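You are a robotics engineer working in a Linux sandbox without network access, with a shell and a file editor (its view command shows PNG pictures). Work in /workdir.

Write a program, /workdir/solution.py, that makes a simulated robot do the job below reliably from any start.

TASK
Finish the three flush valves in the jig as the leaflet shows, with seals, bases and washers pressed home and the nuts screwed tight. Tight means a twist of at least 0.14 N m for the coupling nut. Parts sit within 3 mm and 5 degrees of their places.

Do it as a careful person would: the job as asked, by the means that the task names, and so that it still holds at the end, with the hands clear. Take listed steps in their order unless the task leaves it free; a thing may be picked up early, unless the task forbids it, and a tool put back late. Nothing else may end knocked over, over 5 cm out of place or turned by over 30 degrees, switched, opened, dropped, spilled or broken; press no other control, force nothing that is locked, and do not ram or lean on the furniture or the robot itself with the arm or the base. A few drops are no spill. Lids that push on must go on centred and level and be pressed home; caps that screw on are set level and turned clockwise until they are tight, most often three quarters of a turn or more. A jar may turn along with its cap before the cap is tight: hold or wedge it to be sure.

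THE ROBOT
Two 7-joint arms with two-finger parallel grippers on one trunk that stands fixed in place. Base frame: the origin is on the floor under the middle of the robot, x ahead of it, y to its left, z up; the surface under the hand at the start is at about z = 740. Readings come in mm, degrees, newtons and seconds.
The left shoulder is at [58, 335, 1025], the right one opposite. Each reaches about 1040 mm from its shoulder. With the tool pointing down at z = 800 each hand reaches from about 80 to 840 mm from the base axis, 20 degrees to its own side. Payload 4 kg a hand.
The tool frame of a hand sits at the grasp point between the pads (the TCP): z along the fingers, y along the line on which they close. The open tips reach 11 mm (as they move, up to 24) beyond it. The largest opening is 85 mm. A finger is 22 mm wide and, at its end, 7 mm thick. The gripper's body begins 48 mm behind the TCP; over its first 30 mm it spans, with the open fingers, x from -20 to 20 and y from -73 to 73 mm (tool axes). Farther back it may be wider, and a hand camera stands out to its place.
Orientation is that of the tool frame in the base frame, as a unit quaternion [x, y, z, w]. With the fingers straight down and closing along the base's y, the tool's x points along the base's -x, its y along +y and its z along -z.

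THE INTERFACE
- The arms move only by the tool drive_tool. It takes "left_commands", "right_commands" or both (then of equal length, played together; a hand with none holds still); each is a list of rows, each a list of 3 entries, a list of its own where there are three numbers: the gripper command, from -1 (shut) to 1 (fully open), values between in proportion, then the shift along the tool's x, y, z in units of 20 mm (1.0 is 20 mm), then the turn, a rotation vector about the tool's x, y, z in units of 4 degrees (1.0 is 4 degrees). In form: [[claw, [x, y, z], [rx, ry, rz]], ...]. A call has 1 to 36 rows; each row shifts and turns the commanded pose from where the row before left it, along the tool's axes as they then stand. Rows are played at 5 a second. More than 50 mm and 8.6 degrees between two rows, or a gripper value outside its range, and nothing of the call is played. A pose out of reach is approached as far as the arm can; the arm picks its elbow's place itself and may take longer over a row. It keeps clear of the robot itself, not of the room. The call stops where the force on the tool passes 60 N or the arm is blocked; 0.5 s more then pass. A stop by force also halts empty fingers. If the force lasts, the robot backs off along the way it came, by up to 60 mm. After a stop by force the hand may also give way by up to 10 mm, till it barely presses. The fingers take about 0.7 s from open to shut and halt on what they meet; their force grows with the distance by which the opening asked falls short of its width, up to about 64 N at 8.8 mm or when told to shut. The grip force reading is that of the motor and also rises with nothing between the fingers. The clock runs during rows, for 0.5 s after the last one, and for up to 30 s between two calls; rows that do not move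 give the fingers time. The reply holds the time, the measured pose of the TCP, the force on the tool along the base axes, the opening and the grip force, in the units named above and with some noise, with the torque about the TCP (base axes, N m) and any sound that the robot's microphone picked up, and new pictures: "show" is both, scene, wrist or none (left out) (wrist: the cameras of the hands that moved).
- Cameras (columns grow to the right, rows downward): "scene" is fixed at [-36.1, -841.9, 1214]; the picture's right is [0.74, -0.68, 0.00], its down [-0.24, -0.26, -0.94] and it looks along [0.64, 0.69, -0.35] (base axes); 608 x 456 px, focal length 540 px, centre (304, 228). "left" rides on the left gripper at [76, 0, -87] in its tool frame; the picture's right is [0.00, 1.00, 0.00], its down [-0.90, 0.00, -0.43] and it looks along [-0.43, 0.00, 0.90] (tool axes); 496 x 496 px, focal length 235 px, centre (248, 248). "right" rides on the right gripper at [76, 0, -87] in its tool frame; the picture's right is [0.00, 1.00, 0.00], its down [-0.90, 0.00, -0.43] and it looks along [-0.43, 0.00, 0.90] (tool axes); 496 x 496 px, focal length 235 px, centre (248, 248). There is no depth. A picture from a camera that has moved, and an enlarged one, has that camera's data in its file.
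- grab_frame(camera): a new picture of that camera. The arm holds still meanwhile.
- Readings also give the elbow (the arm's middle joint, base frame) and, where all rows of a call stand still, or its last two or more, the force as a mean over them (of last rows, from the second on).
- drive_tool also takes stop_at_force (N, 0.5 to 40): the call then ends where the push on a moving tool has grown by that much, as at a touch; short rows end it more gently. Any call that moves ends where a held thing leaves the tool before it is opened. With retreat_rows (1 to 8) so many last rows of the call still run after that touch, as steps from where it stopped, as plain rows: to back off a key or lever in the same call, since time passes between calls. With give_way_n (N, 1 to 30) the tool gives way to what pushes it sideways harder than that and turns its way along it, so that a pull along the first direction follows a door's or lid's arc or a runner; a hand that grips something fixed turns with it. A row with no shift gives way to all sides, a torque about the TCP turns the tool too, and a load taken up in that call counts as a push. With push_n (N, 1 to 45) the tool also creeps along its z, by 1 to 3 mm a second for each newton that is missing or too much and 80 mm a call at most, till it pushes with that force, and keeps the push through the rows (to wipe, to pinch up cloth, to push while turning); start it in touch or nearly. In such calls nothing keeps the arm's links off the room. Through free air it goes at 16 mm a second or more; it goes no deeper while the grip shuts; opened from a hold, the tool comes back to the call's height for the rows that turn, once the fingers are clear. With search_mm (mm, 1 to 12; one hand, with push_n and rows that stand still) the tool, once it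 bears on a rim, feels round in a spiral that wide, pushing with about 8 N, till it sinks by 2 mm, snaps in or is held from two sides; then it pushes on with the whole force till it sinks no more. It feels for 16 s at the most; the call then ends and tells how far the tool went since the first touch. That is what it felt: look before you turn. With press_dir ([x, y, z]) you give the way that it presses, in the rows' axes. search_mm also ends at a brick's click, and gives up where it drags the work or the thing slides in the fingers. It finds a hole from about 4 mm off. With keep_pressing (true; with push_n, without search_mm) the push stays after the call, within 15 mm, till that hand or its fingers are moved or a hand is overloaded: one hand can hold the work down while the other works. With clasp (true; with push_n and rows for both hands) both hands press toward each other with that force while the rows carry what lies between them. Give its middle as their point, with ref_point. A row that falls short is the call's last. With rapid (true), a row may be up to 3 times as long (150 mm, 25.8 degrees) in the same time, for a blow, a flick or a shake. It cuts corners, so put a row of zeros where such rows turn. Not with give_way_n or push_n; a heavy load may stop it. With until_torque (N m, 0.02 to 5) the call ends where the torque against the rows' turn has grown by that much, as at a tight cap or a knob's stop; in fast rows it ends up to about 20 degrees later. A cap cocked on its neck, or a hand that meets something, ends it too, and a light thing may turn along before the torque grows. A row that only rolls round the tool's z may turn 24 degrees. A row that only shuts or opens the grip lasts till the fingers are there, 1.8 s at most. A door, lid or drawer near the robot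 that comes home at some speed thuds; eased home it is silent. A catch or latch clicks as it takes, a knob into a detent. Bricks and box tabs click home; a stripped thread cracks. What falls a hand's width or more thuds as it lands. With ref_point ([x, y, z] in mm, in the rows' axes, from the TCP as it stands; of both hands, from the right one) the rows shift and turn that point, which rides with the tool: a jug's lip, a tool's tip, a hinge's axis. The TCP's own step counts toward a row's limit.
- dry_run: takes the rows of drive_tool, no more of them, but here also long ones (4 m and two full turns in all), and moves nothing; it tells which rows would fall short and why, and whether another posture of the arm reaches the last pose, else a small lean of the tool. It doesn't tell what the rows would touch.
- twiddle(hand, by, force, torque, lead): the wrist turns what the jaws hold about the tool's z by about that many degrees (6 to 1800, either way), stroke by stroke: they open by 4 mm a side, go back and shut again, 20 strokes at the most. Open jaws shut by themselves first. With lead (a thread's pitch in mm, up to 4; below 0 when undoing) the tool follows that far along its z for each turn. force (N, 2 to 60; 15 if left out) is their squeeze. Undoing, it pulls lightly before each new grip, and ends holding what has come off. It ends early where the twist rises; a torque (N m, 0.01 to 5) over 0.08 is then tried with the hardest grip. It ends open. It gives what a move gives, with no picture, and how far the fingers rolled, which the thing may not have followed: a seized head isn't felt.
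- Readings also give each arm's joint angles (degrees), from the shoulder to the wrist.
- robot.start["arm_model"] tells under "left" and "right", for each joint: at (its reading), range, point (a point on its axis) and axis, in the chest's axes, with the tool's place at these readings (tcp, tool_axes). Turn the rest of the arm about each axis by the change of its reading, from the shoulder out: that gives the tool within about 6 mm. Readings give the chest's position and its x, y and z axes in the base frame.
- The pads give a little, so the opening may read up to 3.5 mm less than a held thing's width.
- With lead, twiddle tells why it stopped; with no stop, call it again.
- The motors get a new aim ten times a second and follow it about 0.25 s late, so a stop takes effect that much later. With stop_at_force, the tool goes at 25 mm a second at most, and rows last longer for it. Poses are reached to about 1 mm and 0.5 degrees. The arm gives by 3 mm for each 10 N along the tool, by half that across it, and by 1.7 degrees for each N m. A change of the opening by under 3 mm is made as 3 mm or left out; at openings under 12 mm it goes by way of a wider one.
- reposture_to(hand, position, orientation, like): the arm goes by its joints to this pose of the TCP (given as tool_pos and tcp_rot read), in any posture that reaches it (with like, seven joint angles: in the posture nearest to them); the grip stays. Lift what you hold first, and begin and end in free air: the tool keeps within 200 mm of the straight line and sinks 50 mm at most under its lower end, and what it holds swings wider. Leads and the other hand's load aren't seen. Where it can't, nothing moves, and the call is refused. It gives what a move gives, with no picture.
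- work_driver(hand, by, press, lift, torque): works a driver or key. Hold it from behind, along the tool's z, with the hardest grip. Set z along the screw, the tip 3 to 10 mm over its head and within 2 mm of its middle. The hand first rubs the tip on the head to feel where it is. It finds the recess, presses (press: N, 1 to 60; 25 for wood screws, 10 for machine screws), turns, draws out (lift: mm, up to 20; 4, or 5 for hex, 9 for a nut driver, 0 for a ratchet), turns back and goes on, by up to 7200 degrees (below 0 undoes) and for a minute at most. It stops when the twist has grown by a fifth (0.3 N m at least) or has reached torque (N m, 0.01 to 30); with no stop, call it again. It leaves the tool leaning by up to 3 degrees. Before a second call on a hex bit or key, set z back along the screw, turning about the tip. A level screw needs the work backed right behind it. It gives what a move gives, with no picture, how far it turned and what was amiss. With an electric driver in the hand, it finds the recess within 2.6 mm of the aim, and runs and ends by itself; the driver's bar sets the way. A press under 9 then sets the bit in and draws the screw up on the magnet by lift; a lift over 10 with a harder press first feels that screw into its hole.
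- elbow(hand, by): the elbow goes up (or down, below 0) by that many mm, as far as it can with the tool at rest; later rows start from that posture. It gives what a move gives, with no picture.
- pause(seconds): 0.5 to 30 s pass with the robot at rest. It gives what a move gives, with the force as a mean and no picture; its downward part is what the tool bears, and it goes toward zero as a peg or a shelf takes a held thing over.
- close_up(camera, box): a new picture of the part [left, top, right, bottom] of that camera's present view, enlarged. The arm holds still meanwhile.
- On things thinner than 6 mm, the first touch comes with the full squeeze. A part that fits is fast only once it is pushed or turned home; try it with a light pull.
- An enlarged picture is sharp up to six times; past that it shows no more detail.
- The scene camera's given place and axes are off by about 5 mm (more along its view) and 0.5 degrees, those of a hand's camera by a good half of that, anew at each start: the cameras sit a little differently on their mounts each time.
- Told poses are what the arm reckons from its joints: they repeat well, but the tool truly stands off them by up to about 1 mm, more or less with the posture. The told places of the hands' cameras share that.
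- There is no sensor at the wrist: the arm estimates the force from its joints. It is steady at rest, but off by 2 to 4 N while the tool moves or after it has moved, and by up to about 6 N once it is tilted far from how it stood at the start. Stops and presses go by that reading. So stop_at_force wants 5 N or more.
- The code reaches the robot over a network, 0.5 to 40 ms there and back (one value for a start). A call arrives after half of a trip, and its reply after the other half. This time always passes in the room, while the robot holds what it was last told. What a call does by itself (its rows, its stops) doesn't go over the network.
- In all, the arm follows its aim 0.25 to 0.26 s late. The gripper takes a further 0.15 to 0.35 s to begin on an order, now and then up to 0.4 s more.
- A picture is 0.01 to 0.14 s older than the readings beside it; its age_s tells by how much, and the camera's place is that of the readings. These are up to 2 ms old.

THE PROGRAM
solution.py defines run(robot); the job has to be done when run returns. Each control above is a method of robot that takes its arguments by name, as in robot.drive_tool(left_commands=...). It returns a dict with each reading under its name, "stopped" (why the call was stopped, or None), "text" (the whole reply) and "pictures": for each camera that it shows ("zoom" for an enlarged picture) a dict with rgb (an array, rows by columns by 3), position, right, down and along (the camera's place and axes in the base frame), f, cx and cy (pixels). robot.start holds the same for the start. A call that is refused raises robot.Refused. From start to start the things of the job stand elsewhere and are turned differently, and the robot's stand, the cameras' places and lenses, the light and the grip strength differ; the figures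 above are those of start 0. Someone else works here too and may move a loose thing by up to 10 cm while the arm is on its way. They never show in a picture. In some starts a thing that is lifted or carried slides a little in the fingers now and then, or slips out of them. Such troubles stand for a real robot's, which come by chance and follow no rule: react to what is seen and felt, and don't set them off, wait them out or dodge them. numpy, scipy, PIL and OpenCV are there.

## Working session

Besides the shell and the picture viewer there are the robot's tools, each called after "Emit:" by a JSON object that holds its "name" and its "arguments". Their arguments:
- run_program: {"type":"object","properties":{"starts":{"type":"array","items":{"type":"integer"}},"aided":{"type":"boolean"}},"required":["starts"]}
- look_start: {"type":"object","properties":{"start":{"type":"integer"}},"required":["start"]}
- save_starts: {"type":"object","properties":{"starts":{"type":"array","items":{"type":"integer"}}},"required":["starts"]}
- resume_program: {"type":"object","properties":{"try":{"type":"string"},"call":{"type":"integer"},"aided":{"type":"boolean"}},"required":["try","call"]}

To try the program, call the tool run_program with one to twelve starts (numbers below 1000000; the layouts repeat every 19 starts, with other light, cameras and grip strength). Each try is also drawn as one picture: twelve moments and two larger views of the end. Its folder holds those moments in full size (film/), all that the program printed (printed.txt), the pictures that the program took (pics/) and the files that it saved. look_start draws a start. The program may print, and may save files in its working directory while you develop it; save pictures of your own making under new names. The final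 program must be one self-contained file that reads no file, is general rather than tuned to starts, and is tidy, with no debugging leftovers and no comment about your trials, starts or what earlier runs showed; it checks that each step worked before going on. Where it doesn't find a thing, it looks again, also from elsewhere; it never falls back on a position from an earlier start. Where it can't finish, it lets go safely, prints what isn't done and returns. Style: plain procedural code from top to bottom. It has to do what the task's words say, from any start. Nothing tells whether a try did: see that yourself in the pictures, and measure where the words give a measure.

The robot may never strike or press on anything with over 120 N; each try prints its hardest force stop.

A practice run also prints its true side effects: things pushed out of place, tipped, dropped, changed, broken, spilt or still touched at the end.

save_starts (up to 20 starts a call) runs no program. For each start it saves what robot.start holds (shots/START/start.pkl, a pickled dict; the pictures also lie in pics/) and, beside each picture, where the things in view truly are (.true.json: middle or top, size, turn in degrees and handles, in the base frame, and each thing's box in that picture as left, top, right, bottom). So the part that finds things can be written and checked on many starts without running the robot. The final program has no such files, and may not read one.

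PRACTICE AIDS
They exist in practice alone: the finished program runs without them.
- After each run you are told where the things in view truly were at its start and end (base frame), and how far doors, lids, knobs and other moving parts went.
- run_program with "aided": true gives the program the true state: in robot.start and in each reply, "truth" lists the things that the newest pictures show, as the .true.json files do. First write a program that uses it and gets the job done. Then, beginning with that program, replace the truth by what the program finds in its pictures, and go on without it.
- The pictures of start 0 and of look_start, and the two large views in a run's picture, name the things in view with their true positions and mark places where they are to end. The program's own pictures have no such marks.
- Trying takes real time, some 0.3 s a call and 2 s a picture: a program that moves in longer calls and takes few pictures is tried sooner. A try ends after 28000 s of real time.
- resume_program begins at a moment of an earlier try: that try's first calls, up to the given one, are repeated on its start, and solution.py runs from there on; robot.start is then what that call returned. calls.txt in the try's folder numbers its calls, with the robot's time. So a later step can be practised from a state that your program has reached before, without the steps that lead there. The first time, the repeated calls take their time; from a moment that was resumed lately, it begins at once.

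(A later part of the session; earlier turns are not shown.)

Emit:
{"name": "run_program", "arguments": {"starts": [0,1,2,3,4,6,7,9,11,12,14,15]}}

```text
start 0: the program ran to its end; ended at 1049 s after 526 calls; force stops 0; side effects: vj nut3 on the floor; picture: runs/049_start0/film.png
truly, at the start (base frame, mm): unsealed flush valve middle [599.0, 535.0, 776.0], turned -91.0 degrees; unsealed flush valve middle [611.0, 424.0, 776.0], turned -88.0 degrees; unsealed flush valve middle [623.0, 313.0, 776.0], turned -85.0 degrees; orange seal middle [432.0, -150.0, 761.0], turned -91.0 degrees; valve base middle [846.0, -28.0, 782.0], turned 122.0 degrees; rubber washer middle [522.0, -152.0, 759.0], turned -91.0 degrees; coupling nut middle [529.0, 158.0, 750.0], turned 70.0 degrees; orange seal middle [430.0, -258.0, 761.0], turned -91.0 degrees; valve base middle [655.0, -130.0, 782.0], turned 51.0 degrees; rubber washer middle [520.0, -260.0, 759.0], turned -91.0 degrees; coupling nut middle [758.0, -272.0, 750.0], turned -45.0 degrees; orange seal middle [427.0, -366.0, 761.0], turned -91.0 degrees; valve base middle [805.0, -440.0, 782.0], turned -133.0 degrees; rubber washer middle [517.0, -368.0, 759.0], turned -91.0 degrees; coupling nut middle [627.0, -425.0, 750.0], turned -103.0 degrees; unsealed valve stem middle [611.0, 312.0, 775.0], slid to -0.0 (shut 0.0, open -32.0)
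truly, at the end (base frame, mm): unsealed flush valve middle [650.0, 185.0, 910.0], turned -180.0 degrees; unsealed flush valve middle [650.0, 80.0, 909.0], turned -178.0 degrees; unsealed flush valve middle [650.0, -25.0, 909.0], turned -179.0 degrees; orange seal middle [432.0, -150.0, 761.0], turned -91.0 degrees; valve base middle [861.0, -15.0, 782.0], turned 123.0 degrees; rubber washer middle [522.0, -152.0, 759.0], turned -91.0 degrees; coupling nut middle [530.0, 158.0, 750.0], turned 69.0 degrees; orange seal middle [430.0, -258.0, 761.0], turned -91.0 degrees; valve base middle [761.0, -89.0, 774.0], turned -99.0 degrees; rubber washer middle [519.0, -260.0, 759.0], turned -91.0 degrees; coupling nut middle [630.0, -433.0, 769.0], turned -10.0 degrees; orange seal middle [427.0, -366.0, 761.0], turned -91.0 degrees; valve base middle [756.0, -274.0, 782.0], turned 91.0 degrees; rubber washer middle [516.0, -367.0, 759.0], turned -91.0 degrees; coupling nut middle [488.0, 620.0, 29.0], turned -121.0 degrees; unsealed valve stem middle [650.0, 185.0, 897.0], slid to -0.3 (shut 0.0, open -32.0)
truly, parts that move: unsealed valve stem slides from 0 (shut) to -32 (open) mm: -0 at the start, -32 to 0.1 on the way, -0.3 at the end
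Trouble: the nut is no longer in the right hand
Trouble: the nut is not where it was seen
Trouble: the base is no longer in the right hand
Trouble: the nut is no longer in the right hand
Trouble: the base is no longer in the right hand
steps done 12 real 1574 s

start 1: the program ran to its end; ended at 924 s after 430 calls; force stops 0; side effects: none; picture: runs/049_start1/film.png
truly, at the start (base frame, mm): unsealed flush valve middle [449.0, 485.0, 776.0], turned -91.0 degrees; unsealed flush valve middle [461.0, 374.0, 776.0], turned -88.0 degrees; unsealed flush valve middle [473.0, 263.0, 776.0], turned -85.0 degrees; orange seal middle [279.0, -176.0, 761.0], turned -83.0 degrees; valve base middle [634.0, 9.0, 782.0], turned -26.0 degrees; rubber washer middle [369.0, -166.0, 759.0], turned -83.0 degrees; coupling nut middle [289.0, -40.0, 750.0], turned 162.0 degrees; orange seal middle [292.0, -284.0, 761.0], turned -83.0 degrees; valve base middle [682.0, -338.0, 782.0], turned 102.0 degrees; rubber washer middle [381.0, -273.0, 759.0], turned -83.0 degrees; coupling nut middle [579.0, -310.0, 750.0], turned -123.0 degrees; orange seal middle [304.0, -391.0, 761.0], turned -83.0 degrees; valve base middle [694.0, -191.0, 782.0], turned 158.0 degrees; rubber washer middle [394.0, -381.0, 759.0], turned -83.0 degrees; coupling nut middle [498.0, -433.0, 750.0], turned -76.0 degrees; unsealed valve stem middle [461.0, 262.0, 775.0], slid to -0.0 (shut 0.0, open -32.0)
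truly, at the end (base frame, mm): unsealed flush valve middle [500.0, 135.0, 909.0], turned 180.0 degrees; unsealed flush valve middle [500.0, 30.0, 909.0], turned -180.0 degrees; unsealed flush valve middle [500.0, -75.0, 910.0], turned 179.0 degrees; orange seal middle [279.0, -176.0, 761.0], turned -83.0 degrees; valve base middle [636.0, 9.0, 782.0], turned -26.0 degrees; rubber washer middle [369.0, -166.0, 759.0], turned -83.0 degrees; coupling nut middle [289.0, -40.0, 750.0], turned 162.0 degrees; orange seal middle [292.0, -284.0, 761.0], turned -83.0 degrees; valve base middle [911.0, -243.0, 775.0], turned 98.0 degrees; rubber washer middle [381.0, -273.0, 759.0], turned -83.0 degrees; coupling nut middle [547.0, -295.0, 750.0], turned -124.0 degrees; orange seal middle [304.0, -391.0, 761.0], turned -83.0 degrees; valve base middle [682.0, -339.0, 782.0], turned 165.0 degrees; rubber washer middle [394.0, -381.0, 759.0], turned -83.0 degrees; coupling nut middle [498.0, -433.0, 750.0], turned -76.0 degrees; unsealed valve stem middle [500.0, 135.0, 896.0], slid to -0.4 (shut 0.0, open -32.0)
truly, parts that move: unsealed valve stem slides from 0 (shut) to -32 (open) mm: -0 at the start, -32 to -0 on the way, -0.4 at the end
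Trouble: the nut is no longer in the right hand
Trouble: the base is no longer in the right hand
Trouble: the nut is no longer in the right hand
Trouble: the base is no longer in the right hand
steps done 12 real 1416 s

start 2: the program ran to its end; ended at 938 s after 440 calls; force stops 0; side effects: none; picture: runs/049_start2/film.png
truly, at the start (base frame, mm): unsealed flush valve middle [549.0, 485.0, 776.0], turned -91.0 degrees; unsealed flush valve middle [561.0, 374.0, 776.0], turned -88.0 degrees; unsealed flush valve middle [573.0, 263.0, 776.0], turned -85.0 degrees; orange seal middle [397.0, -168.0, 761.0], turned -92.0 degrees; valve base middle [799.0, -305.0, 782.0], turned 17.0 degrees; rubber washer middle [486.0, -172.0, 759.0], turned -92.0 degrees; coupling nut middle [464.0, -61.0, 750.0], turned -73.0 degrees; orange seal middle [392.0, -276.0, 761.0], turned -92.0 degrees; valve base middle [861.0, -89.0, 782.0], turned -179.0 degrees; rubber washer middle [482.0, -280.0, 759.0], turned -92.0 degrees; coupling nut middle [587.0, -240.0, 750.0], turned 35.0 degrees; orange seal middle [388.0, -384.0, 761.0], turned -92.0 degrees; valve base middle [693.0, -483.0, 782.0], turned 68.0 degrees; rubber washer middle [477.0, -388.0, 759.0], turned -92.0 degrees; coupling nut middle [530.0, -527.0, 750.0], turned 65.0 degrees; seal board middle [437.0, -278.0, 752.0], turned -92.0 degrees
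truly, at the end (base frame, mm): unsealed flush valve middle [600.0, 135.0, 909.0], turned -180.0 degrees; unsealed flush valve middle [600.0, 30.0, 910.0], turned 180.0 degrees; unsealed flush valve middle [600.0, -75.0, 909.0], turned 180.0 degrees; orange seal middle [397.0, -168.0, 761.0], turned -92.0 degrees; valve base middle [860.0, 76.0, 775.0], turned -136.0 degrees; rubber washer middle [486.0, -172.0, 759.0], turned -92.0 degrees; coupling nut middle [464.0, -60.0, 750.0], turned -74.0 degrees; orange seal middle [392.0, -276.0, 761.0], turned -92.0 degrees; valve base middle [894.0, -63.0, 782.0], turned -168.0 degrees; rubber washer middle [482.0, -280.0, 759.0], turned -92.0 degrees; coupling nut middle [593.0, -136.0, 758.0], turned 34.0 degrees; orange seal middle [387.0, -384.0, 761.0], turned -92.0 degrees; valve base middle [849.0, -472.0, 775.0], turned -33.0 degrees; rubber washer middle [477.0, -388.0, 759.0], turned -92.0 degrees; coupling nut middle [540.0, -433.0, 750.0], turned 56.0 degrees; seal board middle [437.0, -278.0, 752.0], turned -92.0 degrees
truly, parts that move: unsealed valve stem slides from 0 (shut) to -32 (open) mm: -0 at the start, -32 to -0 on the way, -0.3 at the end
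Trouble: the nut is no longer in the right hand
Trouble: the base is no longer in the right hand
Trouble: the base is not where it was seen
Trouble: the nut is no longer in the right hand
Trouble: the base is no longer in the right hand
steps done 12 real 1438 s

start 3: the program ran to its end; ended at 1276 s after 565 calls; force stops 0; side effects: none; picture: runs/049_start3/film.png
truly, at the start (base frame, mm): unsealed flush valve middle [449.0, 485.0, 776.0], turned -91.0 degrees; unsealed flush valve middle [461.0, 374.0, 776.0], turned -88.0 degrees; unsealed flush valve middle [473.0, 263.0, 776.0], turned -85.0 degrees; orange seal middle [296.0, -160.0, 761.0], turned -93.0 degrees; valve base middle [620.0, -61.0, 782.0], turned 29.0 degrees; rubber washer middle [386.0, -165.0, 759.0], turned -93.0 degrees; coupling nut middle [324.0, -16.0, 750.0], turned 51.0 degrees; orange seal middle [291.0, -268.0, 761.0], turned -93.0 degrees; valve base middle [620.0, -222.0, 782.0], turned 22.0 degrees; rubber washer middle [381.0, -272.0, 759.0], turned -93.0 degrees; coupling nut middle [509.0, -203.0, 750.0], turned 75.0 degrees; orange seal middle [285.0, -376.0, 761.0], turned -93.0 degrees; valve base middle [662.0, -362.0, 782.0], turned -34.0 degrees; rubber washer middle [375.0, -380.0, 759.0], turned -93.0 degrees; coupling nut middle [535.0, -400.0, 750.0], turned 104.0 degrees; seal board middle [336.0, -270.0, 752.0], turned -93.0 degrees
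truly, at the end (base frame, mm): unsealed flush valve middle [500.0, 135.0, 909.0], turned -179.0 degrees; unsealed flush valve middle [500.0, 30.0, 909.0], turned -180.0 degrees; unsealed flush valve middle [500.0, -72.0, 911.0], turned 177.0 degrees; orange seal middle [296.0, -160.0, 761.0], turned -93.0 degrees; valve base middle [653.0, -23.0, 782.0], turned 29.0 degrees; rubber washer middle [386.0, -165.0, 759.0], turned -93.0 degrees; coupling nut middle [618.0, -223.0, 750.0], turned 156.0 degrees; orange seal middle [291.0, -268.0, 761.0], turned -93.0 degrees; valve base middle [856.0, -154.0, 775.0], turned 137.0 degrees; rubber washer middle [381.0, -272.0, 759.0], turned -93.0 degrees; coupling nut middle [567.0, -499.0, 750.0], turned -18.0 degrees; orange seal middle [285.0, -376.0, 761.0], turned -93.0 degrees; valve base middle [735.0, -437.0, 775.0], turned 160.0 degrees; rubber washer middle [375.0, -380.0, 759.0], turned -93.0 degrees; coupling nut middle [535.0, -400.0, 750.0], turned 104.0 degrees; unsealed valve stem middle [500.0, 135.0, 896.0], slid to -0.3 (shut 0.0, open -32.0)
truly, parts that move: unsealed valve stem slides from 0 (shut) to -32 (open) mm: -0 at the start, -32 to 0.1 on the way, -0.3 at the end
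Trouble: the nut is no longer in the right hand
Trouble: the base is no longer in the right hand
Trouble: the base is not where it was seen
Trouble: the base is no longer in the right hand
Trouble: the nut is no longer in the right hand
Trouble: the base is no longer in the right hand
Trouble: the base is not where it was seen
steps done 12 real 1790 s

start 4: the program ran to its end; ended at 946 s after 453 calls; force stops 0; side effects: none; picture: runs/049_start4/film.png
truly, at the start (base frame, mm): unsealed flush valve middle [549.0, 535.0, 776.0], turned -91.0 degrees; unsealed flush valve middle [561.0, 424.0, 776.0], turned -88.0 degrees; unsealed flush valve middle [573.0, 313.0, 776.0], turned -85.0 degrees; orange seal middle [374.0, -183.0, 761.0], turned -88.0 degrees; valve base middle [814.0, 46.0, 782.0], turned -87.0 degrees; rubber washer middle [464.0, -180.0, 759.0], turned -88.0 degrees; coupling nut middle [472.0, -74.0, 750.0], turned -34.0 degrees; orange seal middle [378.0, -291.0, 761.0], turned -88.0 degrees; valve base middle [689.0, -178.0, 782.0], turned -104.0 degrees; rubber washer middle [468.0, -288.0, 759.0], turned -88.0 degrees; coupling nut middle [562.0, -300.0, 750.0], turned -66.0 degrees; orange seal middle [382.0, -399.0, 761.0], turned -88.0 degrees; valve base middle [528.0, -498.0, 782.0], turned 88.0 degrees; rubber washer middle [472.0, -396.0, 759.0], turned -88.0 degrees; coupling nut middle [686.0, -359.0, 750.0], turned -137.0 degrees; seal board middle [423.0, -289.0, 752.0], turned -88.0 degrees
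truly, at the end (base frame, mm): 
truly, parts that move: unsealed valve stem slides from 0 (shut) to -32 (open) mm: -0 at the start, -32 to -0 on the way, -0.2 at the end
Trouble: the nut is no longer in the right hand
Trouble: the base is no longer in the right hand
Trouble: the nut is not where it was seen
Trouble: the nut is no longer in the right hand
Trouble: the base is no longer in the right hand
steps done 12 real 1447 s

start 6: the program ran to its end; ended at 962 s after 445 calls; force stops 0; side effects: none; picture: runs/049_start6/film.png
truly, at the start (base frame, mm): unsealed flush valve middle [499.0, 585.0, 776.0], turned -91.0 degrees; unsealed flush valve middle [511.0, 474.0, 776.0], turned -88.0 degrees; unsealed flush valve middle [523.0, 363.0, 776.0], turned -85.0 degrees; orange seal middle [350.0, -102.0, 761.0], turned -90.0 degrees; valve base middle [719.0, 92.0, 782.0], turned 177.0 degrees; rubber washer middle [440.0, -102.0, 759.0], turned -90.0 degrees; coupling nut middle [440.0, 118.0, 750.0], turned 30.0 degrees; orange seal middle [350.0, -210.0, 761.0], turned -90.0 degrees; valve base middle [587.0, -227.0, 782.0], turned -79.0 degrees; rubber washer middle [440.0, -210.0, 759.0], turned -90.0 degrees; coupling nut middle [600.0, -104.0, 750.0], turned 82.0 degrees; orange seal middle [350.0, -318.0, 761.0], turned -90.0 degrees; valve base middle [550.0, -364.0, 782.0], turned -101.0 degrees; rubber washer middle [440.0, -318.0, 759.0], turned -90.0 degrees; coupling nut middle [447.0, -437.0, 750.0], turned -133.0 degrees; seal board middle [395.0, -210.0, 752.0], turned -90.0 degrees
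truly, at the end (base frame, mm): 
truly, parts that move: unsealed valve stem slides from 0 (shut) to -32 (open) mm: -0 at the start, -32 to -0 on the way, -0.3 at the end
Trouble: the nut is no longer in the right hand
Trouble: the base is no longer in the right hand
Trouble: the nut is no longer in the right hand
Trouble: the base is not where it was seen
Trouble: the base is no longer in the right hand
steps done 12 real 1456 s

start 7: the program ran to its end; ended at 1071 s after 460 calls; force stops 0; side effects: vj nut2 on the floor; picture: runs/049_start7/film.png
truly, at the start (base frame, mm): unsealed flush valve middle [499.0, 435.0, 776.0], turned -91.0 degrees; unsealed flush valve middle [511.0, 324.0, 776.0], turned -88.0 degrees; unsealed flush valve middle [523.0, 213.0, 776.0], turned -85.0 degrees; orange seal middle [358.0, -233.0, 761.0], turned -90.0 degrees; valve base middle [711.0, -163.0, 782.0], turned -8.0 degrees; rubber washer middle [448.0, -233.0, 759.0], turned -90.0 degrees; coupling nut middle [534.0, -399.0, 750.0], turned 87.0 degrees; orange seal middle [358.0, -341.0, 761.0], turned -90.0 degrees; valve base middle [759.0, -292.0, 782.0], turned 55.0 degrees; rubber washer middle [448.0, -341.0, 759.0], turned -90.0 degrees; coupling nut middle [396.0, -108.0, 750.0], turned 18.0 degrees; orange seal middle [357.0, -449.0, 761.0], turned -90.0 degrees; valve base middle [689.0, -436.0, 782.0], turned 165.0 degrees; rubber washer middle [447.0, -449.0, 759.0], turned -90.0 degrees; coupling nut middle [544.0, -522.0, 750.0], turned -58.0 degrees; seal board middle [403.0, -341.0, 752.0], turned -90.0 degrees
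truly, at the end (base frame, mm): unsealed flush valve middle [550.0, 85.0, 909.0], turned -179.0 degrees; unsealed flush valve middle [550.0, -20.0, 909.0], turned -179.0 degrees; unsealed flush valve middle [552.0, -126.0, 910.0], turned -180.0 degrees; orange seal middle [358.0, -233.0, 761.0], turned -90.0 degrees; valve base middle [712.0, -162.0, 782.0], turned 175.0 degrees; rubber washer middle [448.0, -233.0, 759.0], turned -90.0 degrees; coupling nut middle [503.0, -407.0, 755.0], turned 119.0 degrees; orange seal middle [358.0, -341.0, 761.0], turned -90.0 degrees; valve base middle [759.0, -293.0, 782.0], turned 54.0 degrees; rubber washer middle [448.0, -341.0, 759.0], turned -90.0 degrees; orange seal middle [357.0, -449.0, 761.0], turned -90.0 degrees; valve base middle [683.0, -431.0, 782.0], turned 170.0 degrees; rubber washer middle [447.0, -449.0, 759.0], turned -90.0 degrees; coupling nut middle [544.0, -522.0, 750.0], turned -58.0 degrees; seal board middle [403.0, -341.0, 752.0], turned -90.0 degrees; unsealed valve stem middle [550.0, -126.0, 897.0], slid to -0.8 (shut 0.0, open -32.0)
truly, parts that move: unsealed valve stem slides from 0 (shut) to -32 (open) mm: -0 at the start, -32 to -0 on the way, -0.8 at the end
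Trouble: the nut is no longer in the right hand
Trouble: the base is no longer in the right hand
Trouble: the nut is no longer in the right hand
Trouble: the nut is not where it was seen
Trouble: the nut is not where it was seen
Trouble: the nut is not where it was seen
Trouble: the nut is not where it was seen
Trouble: the nut is not where it was seen
Trouble: the nut is not where it was seen
Trouble: the nut is not where it was seen
Trouble: the base is no longer in the right hand
steps done 12 real 1638 s

start 9: the program ran to its end; ended at 1078 s after 484 calls; force stops 0; side effects: none; picture: runs/049_start9/film.png
truly, at the start (base frame, mm): unsealed flush valve middle [449.0, 585.0, 776.0], turned -91.0 degrees; unsealed flush valve middle [461.0, 474.0, 776.0], turned -88.0 degrees; unsealed flush valve middle [473.0, 363.0, 776.0], turned -85.0 degrees; orange seal middle [287.0, -132.0, 761.0], turned -88.0 degrees; valve base middle [656.0, 59.0, 782.0], turned -107.0 degrees; rubber washer middle [377.0, -128.0, 759.0], turned -88.0 degrees; coupling nut middle [379.0, 10.0, 750.0], turned -27.0 degrees; orange seal middle [291.0, -240.0, 761.0], turned -88.0 degrees; valve base middle [661.0, -149.0, 782.0], turned 125.0 degrees; rubber washer middle [381.0, -236.0, 759.0], turned -88.0 degrees; coupling nut middle [544.0, -94.0, 750.0], turned -63.0 degrees; orange seal middle [295.0, -347.0, 761.0], turned -88.0 degrees; valve base middle [523.0, -331.0, 782.0], turned -22.0 degrees; rubber washer middle [384.0, -344.0, 759.0], turned -88.0 degrees; coupling nut middle [747.0, -252.0, 750.0], turned 6.0 degrees; seal board middle [336.0, -238.0, 752.0], turned -88.0 degrees
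truly, at the end (base frame, mm): unsealed flush valve middle [499.0, 235.0, 910.0], turned -180.0 degrees; unsealed flush valve middle [500.0, 130.0, 910.0], turned 180.0 degrees; unsealed flush valve middle [500.0, 28.0, 911.0], turned 177.0 degrees; orange seal middle [287.0, -132.0, 761.0], turned -88.0 degrees; valve base middle [657.0, 61.0, 782.0], turned -107.0 degrees; rubber washer middle [377.0, -128.0, 759.0], turned -88.0 degrees; coupling nut middle [379.0, 10.0, 750.0], turned -28.0 degrees; orange seal middle [291.0, -240.0, 761.0], turned -88.0 degrees; valve base middle [781.0, 235.0, 775.0], turned 36.0 degrees; rubber washer middle [381.0, -236.0, 759.0], turned -88.0 degrees; coupling nut middle [488.0, -51.0, 756.0], turned -26.0 degrees; orange seal middle [295.0, -347.0, 761.0], turned -88.0 degrees; valve base middle [797.0, -291.0, 775.0], turned -11.0 degrees; rubber washer middle [384.0, -344.0, 759.0], turned -88.0 degrees; coupling nut middle [668.0, -155.0, 769.0], turned 10.0 degrees; unsealed valve stem middle [499.0, 235.0, 896.0], slid to -0.5 (shut 0.0, open -32.0)
truly, parts that move: unsealed valve stem slides from 0 (shut) to -32 (open) mm: -0 at the start, -32 to -0 on the way, -0.5 at the end
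Trouble: the nut is no longer in the right hand
Trouble: the base is no longer in the right hand
Trouble: the nut is no longer in the right hand
Trouble: the nut is not where it was seen
Trouble: the nut is not where it was seen
Trouble: the nut is not where it was seen
Trouble: the nut is not where it was seen
Trouble: the nut is not where it was seen
Trouble: the nut is not where it was seen
Trouble: the nut is not where it was seen
Trouble: the base is no longer in the right hand
steps done 12 real 1679 s

start 11: the program ran to its end; ended at 1228 s after 582 calls; force stops 0; side effects: none; picture: runs/049_start11/film.png
truly, at the start (base frame, mm): unsealed flush valve middle [499.0, 385.0, 776.0], turned -91.0 degrees; unsealed flush valve middle [511.0, 274.0, 776.0], turned -88.0 degrees; unsealed flush valve middle [523.0, 163.0, 776.0], turned -85.0 degrees; orange seal middle [344.0, -349.0, 761.0], turned -87.0 degrees; valve base middle [745.0, -212.0, 782.0], turned 14.0 degrees; rubber washer middle [434.0, -345.0, 759.0], turned -87.0 degrees; coupling nut middle [424.0, -10.0, 750.0], turned 156.0 degrees; orange seal middle [349.0, -456.0, 761.0], turned -87.0 degrees; valve base middle [672.0, -435.0, 782.0], turned -57.0 degrees; rubber washer middle [439.0, -452.0, 759.0], turned -87.0 degrees; coupling nut middle [538.0, -368.0, 750.0], turned -105.0 degrees; orange seal middle [354.0, -564.0, 761.0], turned -87.0 degrees; valve base middle [669.0, -598.0, 782.0], turned -93.0 degrees; rubber washer middle [444.0, -560.0, 759.0], turned -87.0 degrees; coupling nut middle [539.0, -550.0, 750.0], turned -76.0 degrees; unsealed valve stem middle [511.0, 162.0, 775.0], slid to -0.0 (shut 0.0, open -32.0)
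truly, at the end (base frame, mm): unsealed flush valve middle [550.0, 35.0, 909.0], turned 180.0 degrees; unsealed flush valve middle [550.0, -70.0, 910.0], turned -180.0 degrees; unsealed flush valve middle [550.0, -175.0, 910.0], turned 179.0 degrees; orange seal middle [344.0, -349.0, 761.0], turned -87.0 degrees; valve base middle [741.0, -222.0, 775.0], turned -49.0 degrees; rubber washer middle [434.0, -345.0, 759.0], turned -87.0 degrees; coupling nut middle [424.0, -10.0, 750.0], turned 156.0 degrees; orange seal middle [349.0, -456.0, 761.0], turned -87.0 degrees; valve base middle [513.0, -440.0, 775.0], turned -83.0 degrees; rubber washer middle [439.0, -452.0, 759.0], turned -87.0 degrees; coupling nut middle [533.0, -371.0, 750.0], turned 147.0 degrees; orange seal middle [354.0, -564.0, 761.0], turned -87.0 degrees; valve base middle [668.0, -599.0, 782.0], turned -93.0 degrees; rubber washer middle [444.0, -560.0, 759.0], turned -87.0 degrees; coupling nut middle [542.0, -550.0, 750.0], turned 136.0 degrees; unsealed valve stem middle [549.0, -175.0, 897.0], slid to -0.4 (shut 0.0, open -32.0)
truly, parts that move: unsealed valve stem slides from 0 (shut) to -32 (open) mm: -0 at the start, -32 to -0 on the way, -0.4 at the end
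Trouble: the nut is no longer in the right hand
Trouble: the base is no longer in the right hand
Trouble: the nut is no longer in the right hand
Trouble: the base is no longer in the right hand
steps done 12 real 1786 s

start 12: the program ran to its end; ended at 925 s after 440 calls; force stops 0; side effects: none; picture: runs/049_start12/film.png
truly, at the start (base frame, mm): unsealed flush valve middle [449.0, 435.0, 776.0], turned -91.0 degrees; unsealed flush valve middle [461.0, 324.0, 776.0], turned -88.0 degrees; unsealed flush valve middle [473.0, 213.0, 776.0], turned -85.0 degrees; orange seal middle [292.0, -246.0, 761.0], turned -87.0 degrees; valve base middle [373.0, -50.0, 782.0], turned -180.0 degrees; rubber washer middle [382.0, -241.0, 759.0], turned -87.0 degrees; coupling nut middle [327.0, -607.0, 750.0], turned 22.0 degrees; orange seal middle [299.0, -354.0, 761.0], turned -87.0 degrees; valve base middle [698.0, -83.0, 782.0], turned 51.0 degrees; rubber washer middle [389.0, -349.0, 759.0], turned -87.0 degrees; coupling nut middle [562.0, -347.0, 750.0], turned -88.0 degrees; orange seal middle [305.0, -462.0, 761.0], turned -87.0 degrees; valve base middle [688.0, -219.0, 782.0], turned -128.0 degrees; rubber washer middle [395.0, -457.0, 759.0], turned -87.0 degrees; coupling nut middle [591.0, -438.0, 750.0], turned 57.0 degrees; seal board middle [344.0, -352.0, 752.0], turned -87.0 degrees
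truly, at the end (base frame, mm): 
truly, parts that move: unsealed valve stem slides from 0 (shut) to -32 (open) mm: -0 at the start, -32 to 0.1 on the way, -5.3 at the end
Trouble: the nut is no longer in the right hand
Trouble: the base is no longer in the right hand
Trouble: the nut is no longer in the right hand
Trouble: the base is no longer in the right hand
steps done 12 real 1444 s

start 14: the program ran to its end; ended at 1175 s after 512 calls; force stops 0; side effects: vj nut1 on the floor; picture: runs/049_start14/film.png
truly, at the start (base frame, mm): unsealed flush valve middle [449.0, 385.0, 776.0], turned -91.0 degrees; unsealed flush valve middle [461.0, 274.0, 776.0], turned -88.0 degrees; unsealed flush valve middle [473.0, 163.0, 776.0], turned -85.0 degrees; orange seal middle [302.0, -329.0, 761.0], turned -93.0 degrees; valve base middle [325.0, -153.0, 782.0], turned 0.0 degrees; rubber washer middle [392.0, -334.0, 759.0], turned -93.0 degrees; coupling nut middle [346.0, -32.0, 750.0], turned -65.0 degrees; orange seal middle [296.0, -437.0, 761.0], turned -93.0 degrees; valve base middle [557.0, -490.0, 782.0], turned -172.0 degrees; rubber washer middle [386.0, -442.0, 759.0], turned -93.0 degrees; coupling nut middle [518.0, -332.0, 750.0], turned -58.0 degrees; orange seal middle [290.0, -545.0, 761.0], turned -93.0 degrees; valve base middle [799.0, -480.0, 782.0], turned -103.0 degrees; rubber washer middle [380.0, -550.0, 759.0], turned -93.0 degrees; coupling nut middle [533.0, -637.0, 750.0], turned -174.0 degrees; seal board middle [341.0, -440.0, 752.0], turned -93.0 degrees
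truly, at the end (base frame, mm): unsealed flush valve middle [500.0, 35.0, 909.0], turned -178.0 degrees; unsealed flush valve middle [500.0, -70.0, 909.0], turned -180.0 degrees; unsealed flush valve middle [500.0, -175.0, 909.0], turned 179.0 degrees; orange seal middle [302.0, -329.0, 761.0], turned -93.0 degrees; valve base middle [327.0, -156.0, 782.0], turned 0.0 degrees; rubber washer middle [392.0, -334.0, 759.0], turned -93.0 degrees; coupling nut middle [351.0, 73.0, 10.0], turned 67.0 degrees; orange seal middle [296.0, -437.0, 761.0], turned -93.0 degrees; valve base middle [522.0, -630.0, 788.0], turned -153.0 degrees; rubber washer middle [386.0, -442.0, 759.0], turned -93.0 degrees; coupling nut middle [556.0, -489.0, 750.0], turned 101.0 degrees; orange seal middle [290.0, -545.0, 761.0], turned -93.0 degrees; valve base middle [800.0, -480.0, 782.0], turned 76.0 degrees; rubber washer middle [380.0, -550.0, 759.0], turned -93.0 degrees; coupling nut middle [533.0, -647.0, 750.0], turned -170.0 degrees; unsealed valve stem middle [500.0, -175.0, 897.0], slid to -0.3 (shut 0.0, open -32.0)
truly, parts that move: unsealed valve stem slides from 0 (shut) to -32 (open) mm: -0 at the start, -32 to -0 on the way, -0.3 at the end
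Trouble: the nut is no longer in the right hand
Trouble: the base is no longer in the right hand
Trouble: the base is not where it was seen
Trouble: the nut is no longer in the right hand
Trouble: the base is no longer in the right hand
Trouble: the base is not where it was seen
steps done 12 real 1693 s

start 15: the program ran to its end; ended at 1126 s after 518 calls; force stops 0; side effects: none; picture: runs/049_start15/film.png
truly, at the start (base frame, mm): unsealed flush valve middle [599.0, 485.0, 776.0], turned -91.0 degrees; unsealed flush valve middle [611.0, 374.0, 776.0], turned -88.0 degrees; unsealed flush valve middle [623.0, 263.0, 776.0], turned -85.0 degrees; orange seal middle [445.0, -188.0, 761.0], turned -88.0 degrees; valve base middle [815.0, -34.0, 782.0], turned -149.0 degrees; rubber washer middle [535.0, -185.0, 759.0], turned -88.0 degrees; coupling nut middle [636.0, -222.0, 750.0], turned 10.0 degrees; orange seal middle [450.0, -296.0, 761.0], turned -88.0 degrees; valve base middle [649.0, -338.0, 782.0], turned 13.0 degrees; rubber washer middle [540.0, -293.0, 759.0], turned -88.0 degrees; coupling nut middle [946.0, -437.0, 750.0], turned 42.0 degrees; orange seal middle [454.0, -404.0, 761.0], turned -88.0 degrees; valve base middle [467.0, -536.0, 782.0], turned 88.0 degrees; rubber washer middle [544.0, -401.0, 759.0], turned -88.0 degrees; coupling nut middle [672.0, -447.0, 750.0], turned -65.0 degrees; seal board middle [495.0, -295.0, 752.0], turned -88.0 degrees
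truly, at the end (base frame, mm): unsealed flush valve middle [650.0, 135.0, 909.0], turned 179.0 degrees; unsealed flush valve middle [645.0, 30.0, 910.0], turned 178.0 degrees; unsealed flush valve middle [650.0, -75.0, 909.0], turned 179.0 degrees; orange seal middle [445.0, -188.0, 761.0], turned -88.0 degrees; valve base middle [816.0, 175.0, 775.0], turned 144.0 degrees; rubber washer middle [535.0, -185.0, 759.0], turned -88.0 degrees; coupling nut middle [671.0, -447.0, 750.0], turned 158.0 degrees; orange seal middle [450.0, -296.0, 761.0], turned -88.0 degrees; valve base middle [506.0, -595.0, 774.0], turned -23.0 degrees; rubber washer middle [540.0, -293.0, 759.0], turned -88.0 degrees; coupling nut middle [947.0, -438.0, 750.0], turned 43.0 degrees; orange seal middle [454.0, -404.0, 761.0], turned -88.0 degrees; valve base middle [466.0, -534.0, 782.0], turned 88.0 degrees; rubber washer middle [543.0, -401.0, 759.0], turned -88.0 degrees; coupling nut middle [644.0, -343.0, 769.0], turned -10.0 degrees; seal board middle [495.0, -295.0, 752.0], turned -88.0 degrees
truly, parts that move: unsealed valve stem slides from 0 (shut) to -32 (open) mm: -0 at the start, -32 to 2.4 on the way, -0.3 at the end
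Trouble: the nut is no longer in the right hand
Trouble: the base is no longer in the right hand
Trouble: the nut is no longer in the right hand
Trouble: the base is no longer in the right hand
steps done 12 real 1655 s
```

```bash
cd /workdir && for s in 0 1 2 3 4 6 7 9 11 12 14 15; do echo "--- $s"; grep -E "FORCED|TROUBLE|DONE|NO PLAN|leant|  plan .* ln -?[0-9]+ \[| -200" runs/049_start$s/log.txt | sed -E 's/\|[0-9]+\]/]/' | awk '{k=$0; sub(/^\[[0-9]+\] /,"",k); if(k!=p) print substr($0,1,120); p=k}' | grep -v "no longer" | head -22; done 2>&1 | head -190
```

```text
--- 0
[163] FORCED DROP nut [ 617.4 -397.7  906.8]
[184]   plan nut 5 -43 hd -90 ln -30 [ 626.6 -425.4  739.4] [-0. -0.  1.] hd -100 ln 60
[205] TEST DONE nut fallen left 1 count 3
[205]   plan nut 4 -43 hd -90 ln -30 [ 626.6 -425.4  739.4] [-0. -0.  1.] hd -100 ln 60
[208]   plan nut 3 -43 hd -89 ln -30 [ 626.6 -425.4  739.4] [-0. -0.  1.] hd -100 ln 60
[211] TROUBLE the nut is not where it was seen 
[211]   plan nut 3 -43 hd -89 ln -30 [ 626.6 -425.4  739.4] [-0. -0.  1.] hd -100 ln 60
[215]   plan nut 4 -43 hd -89 ln -30 [ 626.6 -425.4  739.4] [-0. -0.  1.] hd -100 ln 60
[233] TEST DONE nut fallen left 1 count 3
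[249] FORCED DROP base [ 690.4 -104.6  972.6]
[272]   plan base 1 -200 hd 180 ln 0
[275]   plan base 0 -200 hd 180 ln 0
[292] TEST DONE base fallen left 2 count 3
[292]   plan base 0 -200 hd 180 ln 0
[292] NO PLAN
[292]   plan base 0 -200 hd 180 ln 0
[313] SECOND DONE base fallen left 2
[313]   plan nut 4 -200 hd 180 ln 0
[316]   plan nut 5 -200 hd 180 ln 0
[328] FORCED DROP nut [ 763.6 -264.   937.7]
[352]   plan nut 5 -200 hd 180 ln 0
[358]   plan nut 3 -74 hd -160 ln -30 [ 627.2 -421.9  768.4] [-0.2 -1.  -0. ] hd -100 ln 60
--- 1
[164] FORCED DROP nut [ 568.1 -282.3  842.5]
[207] TEST DONE nut fallen left 0 count 3
[224] FORCED DROP base [ 684.2 -275.5  976.6]
[267] TEST DONE base fallen left 0 count 2
[270]  far base [ 685.1 -200.   822.7] moved [-2.9 -1.   0. ] axis [0. 0.] share 0.29  
[282] FORCED DROP nut [ 554.6 -270.1  937.9]
[305] travel r [ 660.1 -200.2 1139.4] hd 15 ln 25 aim- [0. 0. 0.] F [0.6, 0.9, -0.2] w 78.70 ff 0.20 q [0, 25, -18, 63, 
[327] TEST DONE nut fallen left 1 count 3
[327]   plan base 2 -72 hd 2 ln 40 [ 686.9 -309.3  786.4] [-0.2 -0.9 -0.3] hd -100 ln 40
[341] FORCED DROP base [ 649.8 -111.8  915.5]
[363]   plan base 0 -63 hd -155 ln -40 [ 681.7 -338.4  739.5] [ 0. -0.  1.] hd -20 ln 68
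[363]   plan base 2 -72 hd -178 ln -40 [ 686.9 -309.3  786.4] [-0.2 -0.9 -0.3] hd 80 ln -40
[366]   plan base 0 -63 hd -154 ln -40 [ 681.7 -338.4  739.5] [ 0. -0.  1.] hd -20 ln 68
[366]   plan base 2 -72 hd -178 ln -40 [ 686.9 -309.3  786.4] [-0.2 -0.9 -0.3] hd 80 ln -40
[383] TEST DONE base fallen left 2 count 3
[383]   plan base 0 -63 hd -154 ln -40 [ 681.7 -338.4  739.5] [ 0. -0.  1.] hd -20 ln 68
[387]   plan base 0 -59 hd -154 ln -40 [ 681.7 -338.4  739.5] [ 0. -0.  1.] hd -20 ln 68
[407] NO PLAN
[407]   plan base 1 -200 hd 180 ln 0
[427] SECOND DONE base fallen left 1
--- 2
[161] FORCED DROP nut [ 538.6 -454.7  962.4]
[203] TEST DONE nut fallen left 0 count 3
[219] FORCED DROP base [ 711.8 -405.5  871.6]
[242]   plan base 2 -72 hd -150 ln -40 [ 553.1 -509.9  786.6] [-0.7 -0.6 -0.3] hd 40 ln -40
[245]   plan base 2 -72 hd -146 ln -40 [ 553.1 -509.9  786.6] [-0.7 -0.6 -0.3] hd 40 ln -40
[262] TEST DONE base fallen left 1 count 3
[262]   plan base 1 -72 hd -146 ln -40 [ 553.1 -509.9  786.6] [-0.7 -0.6 -0.3] hd 40 ln -40
[268] TROUBLE the base is not where it was seen 
[268]   plan base 1 -72 hd -146 ln -40 [ 553.1 -509.9  786.6] [-0.7 -0.6 -0.3] hd 40 ln -40
[271]   plan base 2 -72 hd -146 ln -40 [ 553.1 -509.9  786.6] [-0.7 -0.6 -0.3] hd 40 ln -40
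[289] TEST DONE base fallen left 1 count 3
[307] FORCED DROP nut [ 591.9 -163.1  830.9]
[332]   plan nut 5 -43 hd -89 ln -30 [ 530.5 -528.9  739.7] [ 0. -0.  1.] hd 40 ln 60
[354] TEST DONE nut fallen left 1 count 2
[354]   plan base 2 -71 hd 180 ln -30 [ 534.2 -525.8  786.6] [-0.7 -0.6 -0.3] hd -140 ln 42
[359]   plan base 2 -72 hd -146 ln -40 [ 553.1 -509.9  786.6] [-0.7 -0.6 -0.3] hd 40 ln -40
[372] FORCED DROP base [ 750.2 -244.9  981.4]
[394]   plan base 1 -200 hd 180 ln 0
[394]   plan base 2 -72 hd -148 ln -40 [ 553.1 -509.9  786.6] [-0.7 -0.6 -0.3] hd 40 ln -40
[397]   plan base 1 -200 hd 180 ln 0
[416] TEST DONE base fallen left 1 count 3
[416]   plan base 0 -200 hd 180 ln 0
--- 3
[20] travel r [ 660.  -200.  1139.6] hd 15 ln 25 aim- [0. 0. 0.] F [-1.9, -1.4, 0.8] w 85.30 ff 0.10 q [0, 25, -19, 64, 
[163] FORCED DROP nut [ 513.7 -147.8  935. ]
[207] TEST DONE nut fallen left 0 count 3
[228] FORCED DROP base [ 639.4 -175.8  895.8]
[254]   plan base 1 -71 hd 33 ln 20 [ 642.2 -203.5  786.6] [-0.7 -0.6 -0.3] hd -140 ln 20
[258] TROUBLE the base is not where it was seen 
[258]   plan base 1 -71 hd 33 ln 20 [ 642.2 -203.5  786.6] [-0.7 -0.6 -0.3] hd -140 ln 20
[278] TEST DONE base fallen left 1 count 3
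[278]   plan base 0 -71 hd 33 ln 20 [ 642.2 -203.5  786.6] [-0.7 -0.6 -0.3] hd -140 ln 20
[281]   plan base 1 -72 hd 34 ln 20 [ 642.2 -203.5  786.6] [-0.7 -0.6 -0.3] hd -140 ln 20
[312]   plan base 2 -89 hd 65 ln 50 [ 530.8 -222.5  786.2] [-0.7  0.6 -0.3] hd 140 ln 50
[316]   plan base 1 -73 hd -146 ln -30 [ 634.3 -196.9  786.6] [-0.5 -0.8 -0.3] hd 60 ln -30
[335] TEST DONE base fallen left 1 count 3
[340]   plan nut 4 -65 hd -180 ln 10 [ 509.3 -197.1  768.3] [-0.2 -1.  -0. ] hd -100 ln 10
[353] FORCED DROP nut [356.9  -8.6 856.1]
[385]   plan nut 3 -78 hd 120 ln 60 [324.1 -19.9 768.5] [-0.2  1.  -0. ] hd -80 ln -30
[406]   plan nut 11 -44 hd 100 ln -30 [ 619.6 -222.5  739.7] [-0.  0.  1.] hd 40 ln 60
[409]   plan nut 3 -43 hd 97 ln -30 [ 619.6 -222.5  739.7] [-0.  0.  1.] hd 40 ln 60
[437]   plan nut 4 -49 hd -98 ln -30 [ 508.2 -203.5  739.3] [0. 0. 1.] hd 80 ln 60
[437]   plan nut 5 -79 hd 80 ln -40 [324.1 -19.9 768.5] [-0.2  1.  -0. ] hd 100 ln 50
[453] TEST DONE nut fallen left 3 count 3
[453]   plan nut 3 -49 hd -98 ln -30 [ 508.2 -203.5  739.3] [0. 0. 1.] hd 80 ln 60
--- 4
[20] travel r [ 660.3 -200.1 1139.7] hd 15 ln 25 aim- [0. 0. 0.] F [-1.4, 2.5, 1.0] w 85.10 ff 0.00 q [0, 25, -18, 63, 9
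[160] FORCED DROP nut [525.1  -2.  929. ]
[201] TEST DONE nut fallen left 0 count 2
[217] FORCED DROP base [ 666.4 -144.2  957.7]
[241]   plan base 1 -81 hd 175 ln 0 [ 487.4 -100.7  786.4] [-0.5  0.8 -0.3] hd 120 ln -0
[244]   plan base 2 -81 hd 175 ln 0 [ 487.4 -100.7  786.4] [-0.5  0.8 -0.3] hd 120 ln -0
[262] TEST DONE base fallen left 2 count 3
[262]   plan base 1 -81 hd 175 ln 0 [ 487.4 -100.7  786.4] [-0.5  0.8 -0.3] hd 120 ln -0
[266]   plan base 0 -200 hd 180 ln 0
[266] NO PLAN
[266]   plan base 0 -200 hd 180 ln 0
[285] SECOND DONE base fallen left 3
[285]   plan nut 3 -53 hd -67 ln -30 [ 689.2 -179.6  739.5] [0. 0. 1.] hd 60 ln 60
[285]   plan nut 4 -200 hd 180 ln 0
[289]   plan nut 5 -200 hd 180 ln 0
[293] TROUBLE the nut is not where it was seen 
[293]   plan nut 5 -200 hd 180 ln 0
[296]   plan nut 4 -200 hd 180 ln 0
[306] FORCED DROP nut [ 590.5 -326.7  933.7]
[330]   plan nut 5 -200 hd 180 ln 0
[351] TEST DONE nut fallen left 2 count 3
[351]   plan nut 4 -200 hd 180 ln 0
--- 6
[158] FORCED DROP nut [ 593.9 -121.5  875.6]
[204] TEST DONE nut fallen left 0 count 3
[222] FORCED DROP base [ 589.7 -178.2  830.1]
[246]   plan base 0 -46 hd -72 ln 50 [ 587.7 -226.9  739.7] [ 0. -0.  1.] hd 140 ln -58
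[249]   plan base 1 -46 hd -72 ln 50 [ 587.7 -226.9  739.7] [ 0. -0.  1.] hd 140 ln -58
[268] TEST DONE base fallen left 2 count 3
[268]   plan base 0 -46 hd -72 ln 50 [ 587.7 -226.9  739.7] [ 0. -0.  1.] hd 140 ln -58
[272]   plan base 1 -46 hd -71 ln 50 [ 587.7 -226.9  739.7] [ 0. -0.  1.] hd 140 ln -58
[290] NO PLAN
[293]  far base [ 611.1 -200.4  787.2] moved [-4.9 -5.4  0.3] axis [-30.4 -45. ] share 0.30  
[311] SECOND DONE base fallen left 0
[314]   plan nut 3 -200 hd 180 ln 0
[329] FORCED DROP nut [458.3 121.5 874.2]
[353] travel r [ 660.2 -200.1 1139.7] hd 15 ln 25 aim- [0. 0. 0.] F [0.2, 1.3, 0.8] w 78.00 ff 0.00 q [0, 25, -19, 63, 9
[376] TEST DONE nut fallen left 0 count 3
[381]  far base [ 617.7 -200.4  788.6] moved [-6.3  2.6  1.7] axis [-42.2 -32.4] share 0.28  
[385] TROUBLE the base is not where it was seen 
[388]  far base [ 617.2 -200.5  786.7] moved [-6.8  2.5 -0.2] axis [-41.7 -35.5] share 0.31  
[400] FORCED DROP base [ 523.3 -371.2  935.4]
[442] TEST DONE base fallen left 0 count 2
--- 7
[162] FORCED DROP nut [470.9 -52.7 865.8]
[207] TEST DONE nut fallen left 0 count 2
[224] FORCED DROP base [ 687.9 -177.9  903.2]
[248]   plan base 0 -46 hd -126 ln -40 [ 712.1 -163.   739.8] [ 0. -0.  1.] hd 60 ln 68
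[251]   plan base 2 -46 hd -126 ln -40 [ 712.1 -163.   739.8] [ 0. -0.  1.] hd 60 ln 68
[268] TEST DONE base fallen left 1 count 3
[268]   plan base 1 -46 hd -126 ln -40 [ 712.1 -163.   739.8] [ 0. -0.  1.] hd 60 ln 68
[291] NO PLAN
[313] SECOND DONE base fallen left 1
[313]   plan nut 3 -60 hd -116 ln 0 [ 397.6 -114.6  768.6] [-0.2  1.   0. ] hd 100 ln -0
[330] FORCED DROP nut [ 528.2 -372.8  922.2]
[361] TROUBLE the nut is not where it was seen 
[405]  far base [ 701.7 -200.2  788.6] moved [-2.3 -7.2  1.7] axis [15.3 50.2] share 0.34  
[416] FORCED DROP base [ 689.6 -436.3  849.4]
[457] TEST DONE base fallen left 0 count 3
--- 9
[165] FORCED DROP nut [527.6 -30.3 965.4]
[187]   plan nut 5 -43 hd -91 ln -40 [543.2 -92.1 739.2] [ 0. -0.  1.] hd 60 ln 50
[207] TEST DONE nut fallen left 0 count 3
[226] FORCED DROP base [646.1 -48.7 836. ]
[251]   plan base 1 -200 hd 180 ln 0
[272] TEST DONE base fallen left 1 count 3
[272]   plan base 0 -200 hd 180 ln 0
[272] NO PLAN
[272]   plan base 0 -200 hd 180 ln 0
[293] SECOND DONE base fallen left 1
[307] FORCED DROP nut [ 732.2 -228.9  909.7]
[330] travel r [ 660.2 -200.2 1139.6] hd 15 ln 25 aim- [0. 0. 0.] F [1.3, -1.2, 1.1] w 77.90 ff 0.00 q [0, 25, -18, 63, 
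[338]   plan nut 3 -74 hd -100 ln 50 [ 660.1 -144.   768.4] [ 0.2 -1.  -0. ] hd 100 ln -40
[356]   plan nut 11 -44 hd -80 ln -30 [ 660.7 -147.5  739.4] [ 0. -0.  1.] hd -20 ln 60
[360]   plan nut 5 -43 hd -79 ln -30 [ 660.7 -147.5  739.4] [ 0. -0.  1.] hd -20 ln 60
[364] TROUBLE the nut is not where it was seen 
[364]   plan nut 5 -43 hd -79 ln -30 [ 660.7 -147.5  739.4] [ 0. -0.  1.] hd -20 ln 60
[368]   plan nut 5 -43 hd 100 ln -30 [ 660.7 -147.5  739.4] [0. 0. 1.] hd -20 ln 60
[372] TROUBLE the nut is not where it was seen 
[372]   plan nut 5 -43 hd 100 ln -30 [ 660.7 -147.5  739.4] [0. 0. 1.] hd -20 ln 60
[375]   plan nut 4 -43 hd -81 ln -30 [ 660.7 -147.5  739.4] [ 0. -0.  1.] hd -20 ln 60
[378] TROUBLE the nut is not where it was seen 
--- 11
[21] travel r [ 660.2 -200.1 1139.3] hd 15 ln 25 aim- [0. 0. 0.] F [-1.8, -0.2, -0.4] w 85.10 ff 0.10 q [0, 25, -18, 64,
[161] FORCED DROP nut [ 546.  -347.1  970.5]
[185]   plan nut 4 -45 hd -120 ln -30 [ 538.6 -368.2  739.5] [0. 0. 1.] hd 80 ln 60
[188]   plan nut 3 -80 hd 60 ln 60 [ 540.3 -365.2  768.5] [-0.5 -0.9 -0. ] hd 60 ln -30
[209]   plan nut 3 -200 hd 180 ln 0
[209]   plan nut 11 -45 hd -120 ln -40 [ 538.6 -368.2  739.5] [0. 0. 1.] hd 80 ln 50
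[212]   plan nut 4 -45 hd -120 ln -30 [ 538.6 -368.2  739.5] [0. 0. 1.] hd 80 ln 60
[230] TEST DONE nut fallen left 1 count 3
[230]   plan nut 3 -45 hd -120 ln -30 [ 538.6 -368.2  739.5] [0. 0. 1.] hd 80 ln 60
[233]   plan nut 4 -45 hd -120 ln -30 [ 538.6 -368.2  739.5] [0. 0. 1.] hd 80 ln 60
[270] SECOND DONE nut fallen left 0
[286] FORCED DROP base [ 705.4 -142.6  901.6]
[310]   plan base 2 -63 hd -76 ln 0 [ 768.4 -193.   786.5] [-0.7 -0.6 -0.3] hd -140 ln -0
[313]   plan base 2 -63 hd 103 ln 0 [ 768.4 -193.   786.5] [-0.7 -0.6 -0.3] hd 40 ln 0
[330] TEST DONE base fallen left 1 count 3
[330]   plan base 1 -63 hd 103 ln 0 [ 768.4 -193.   786.5] [-0.7 -0.6 -0.3] hd 40 ln 0
```

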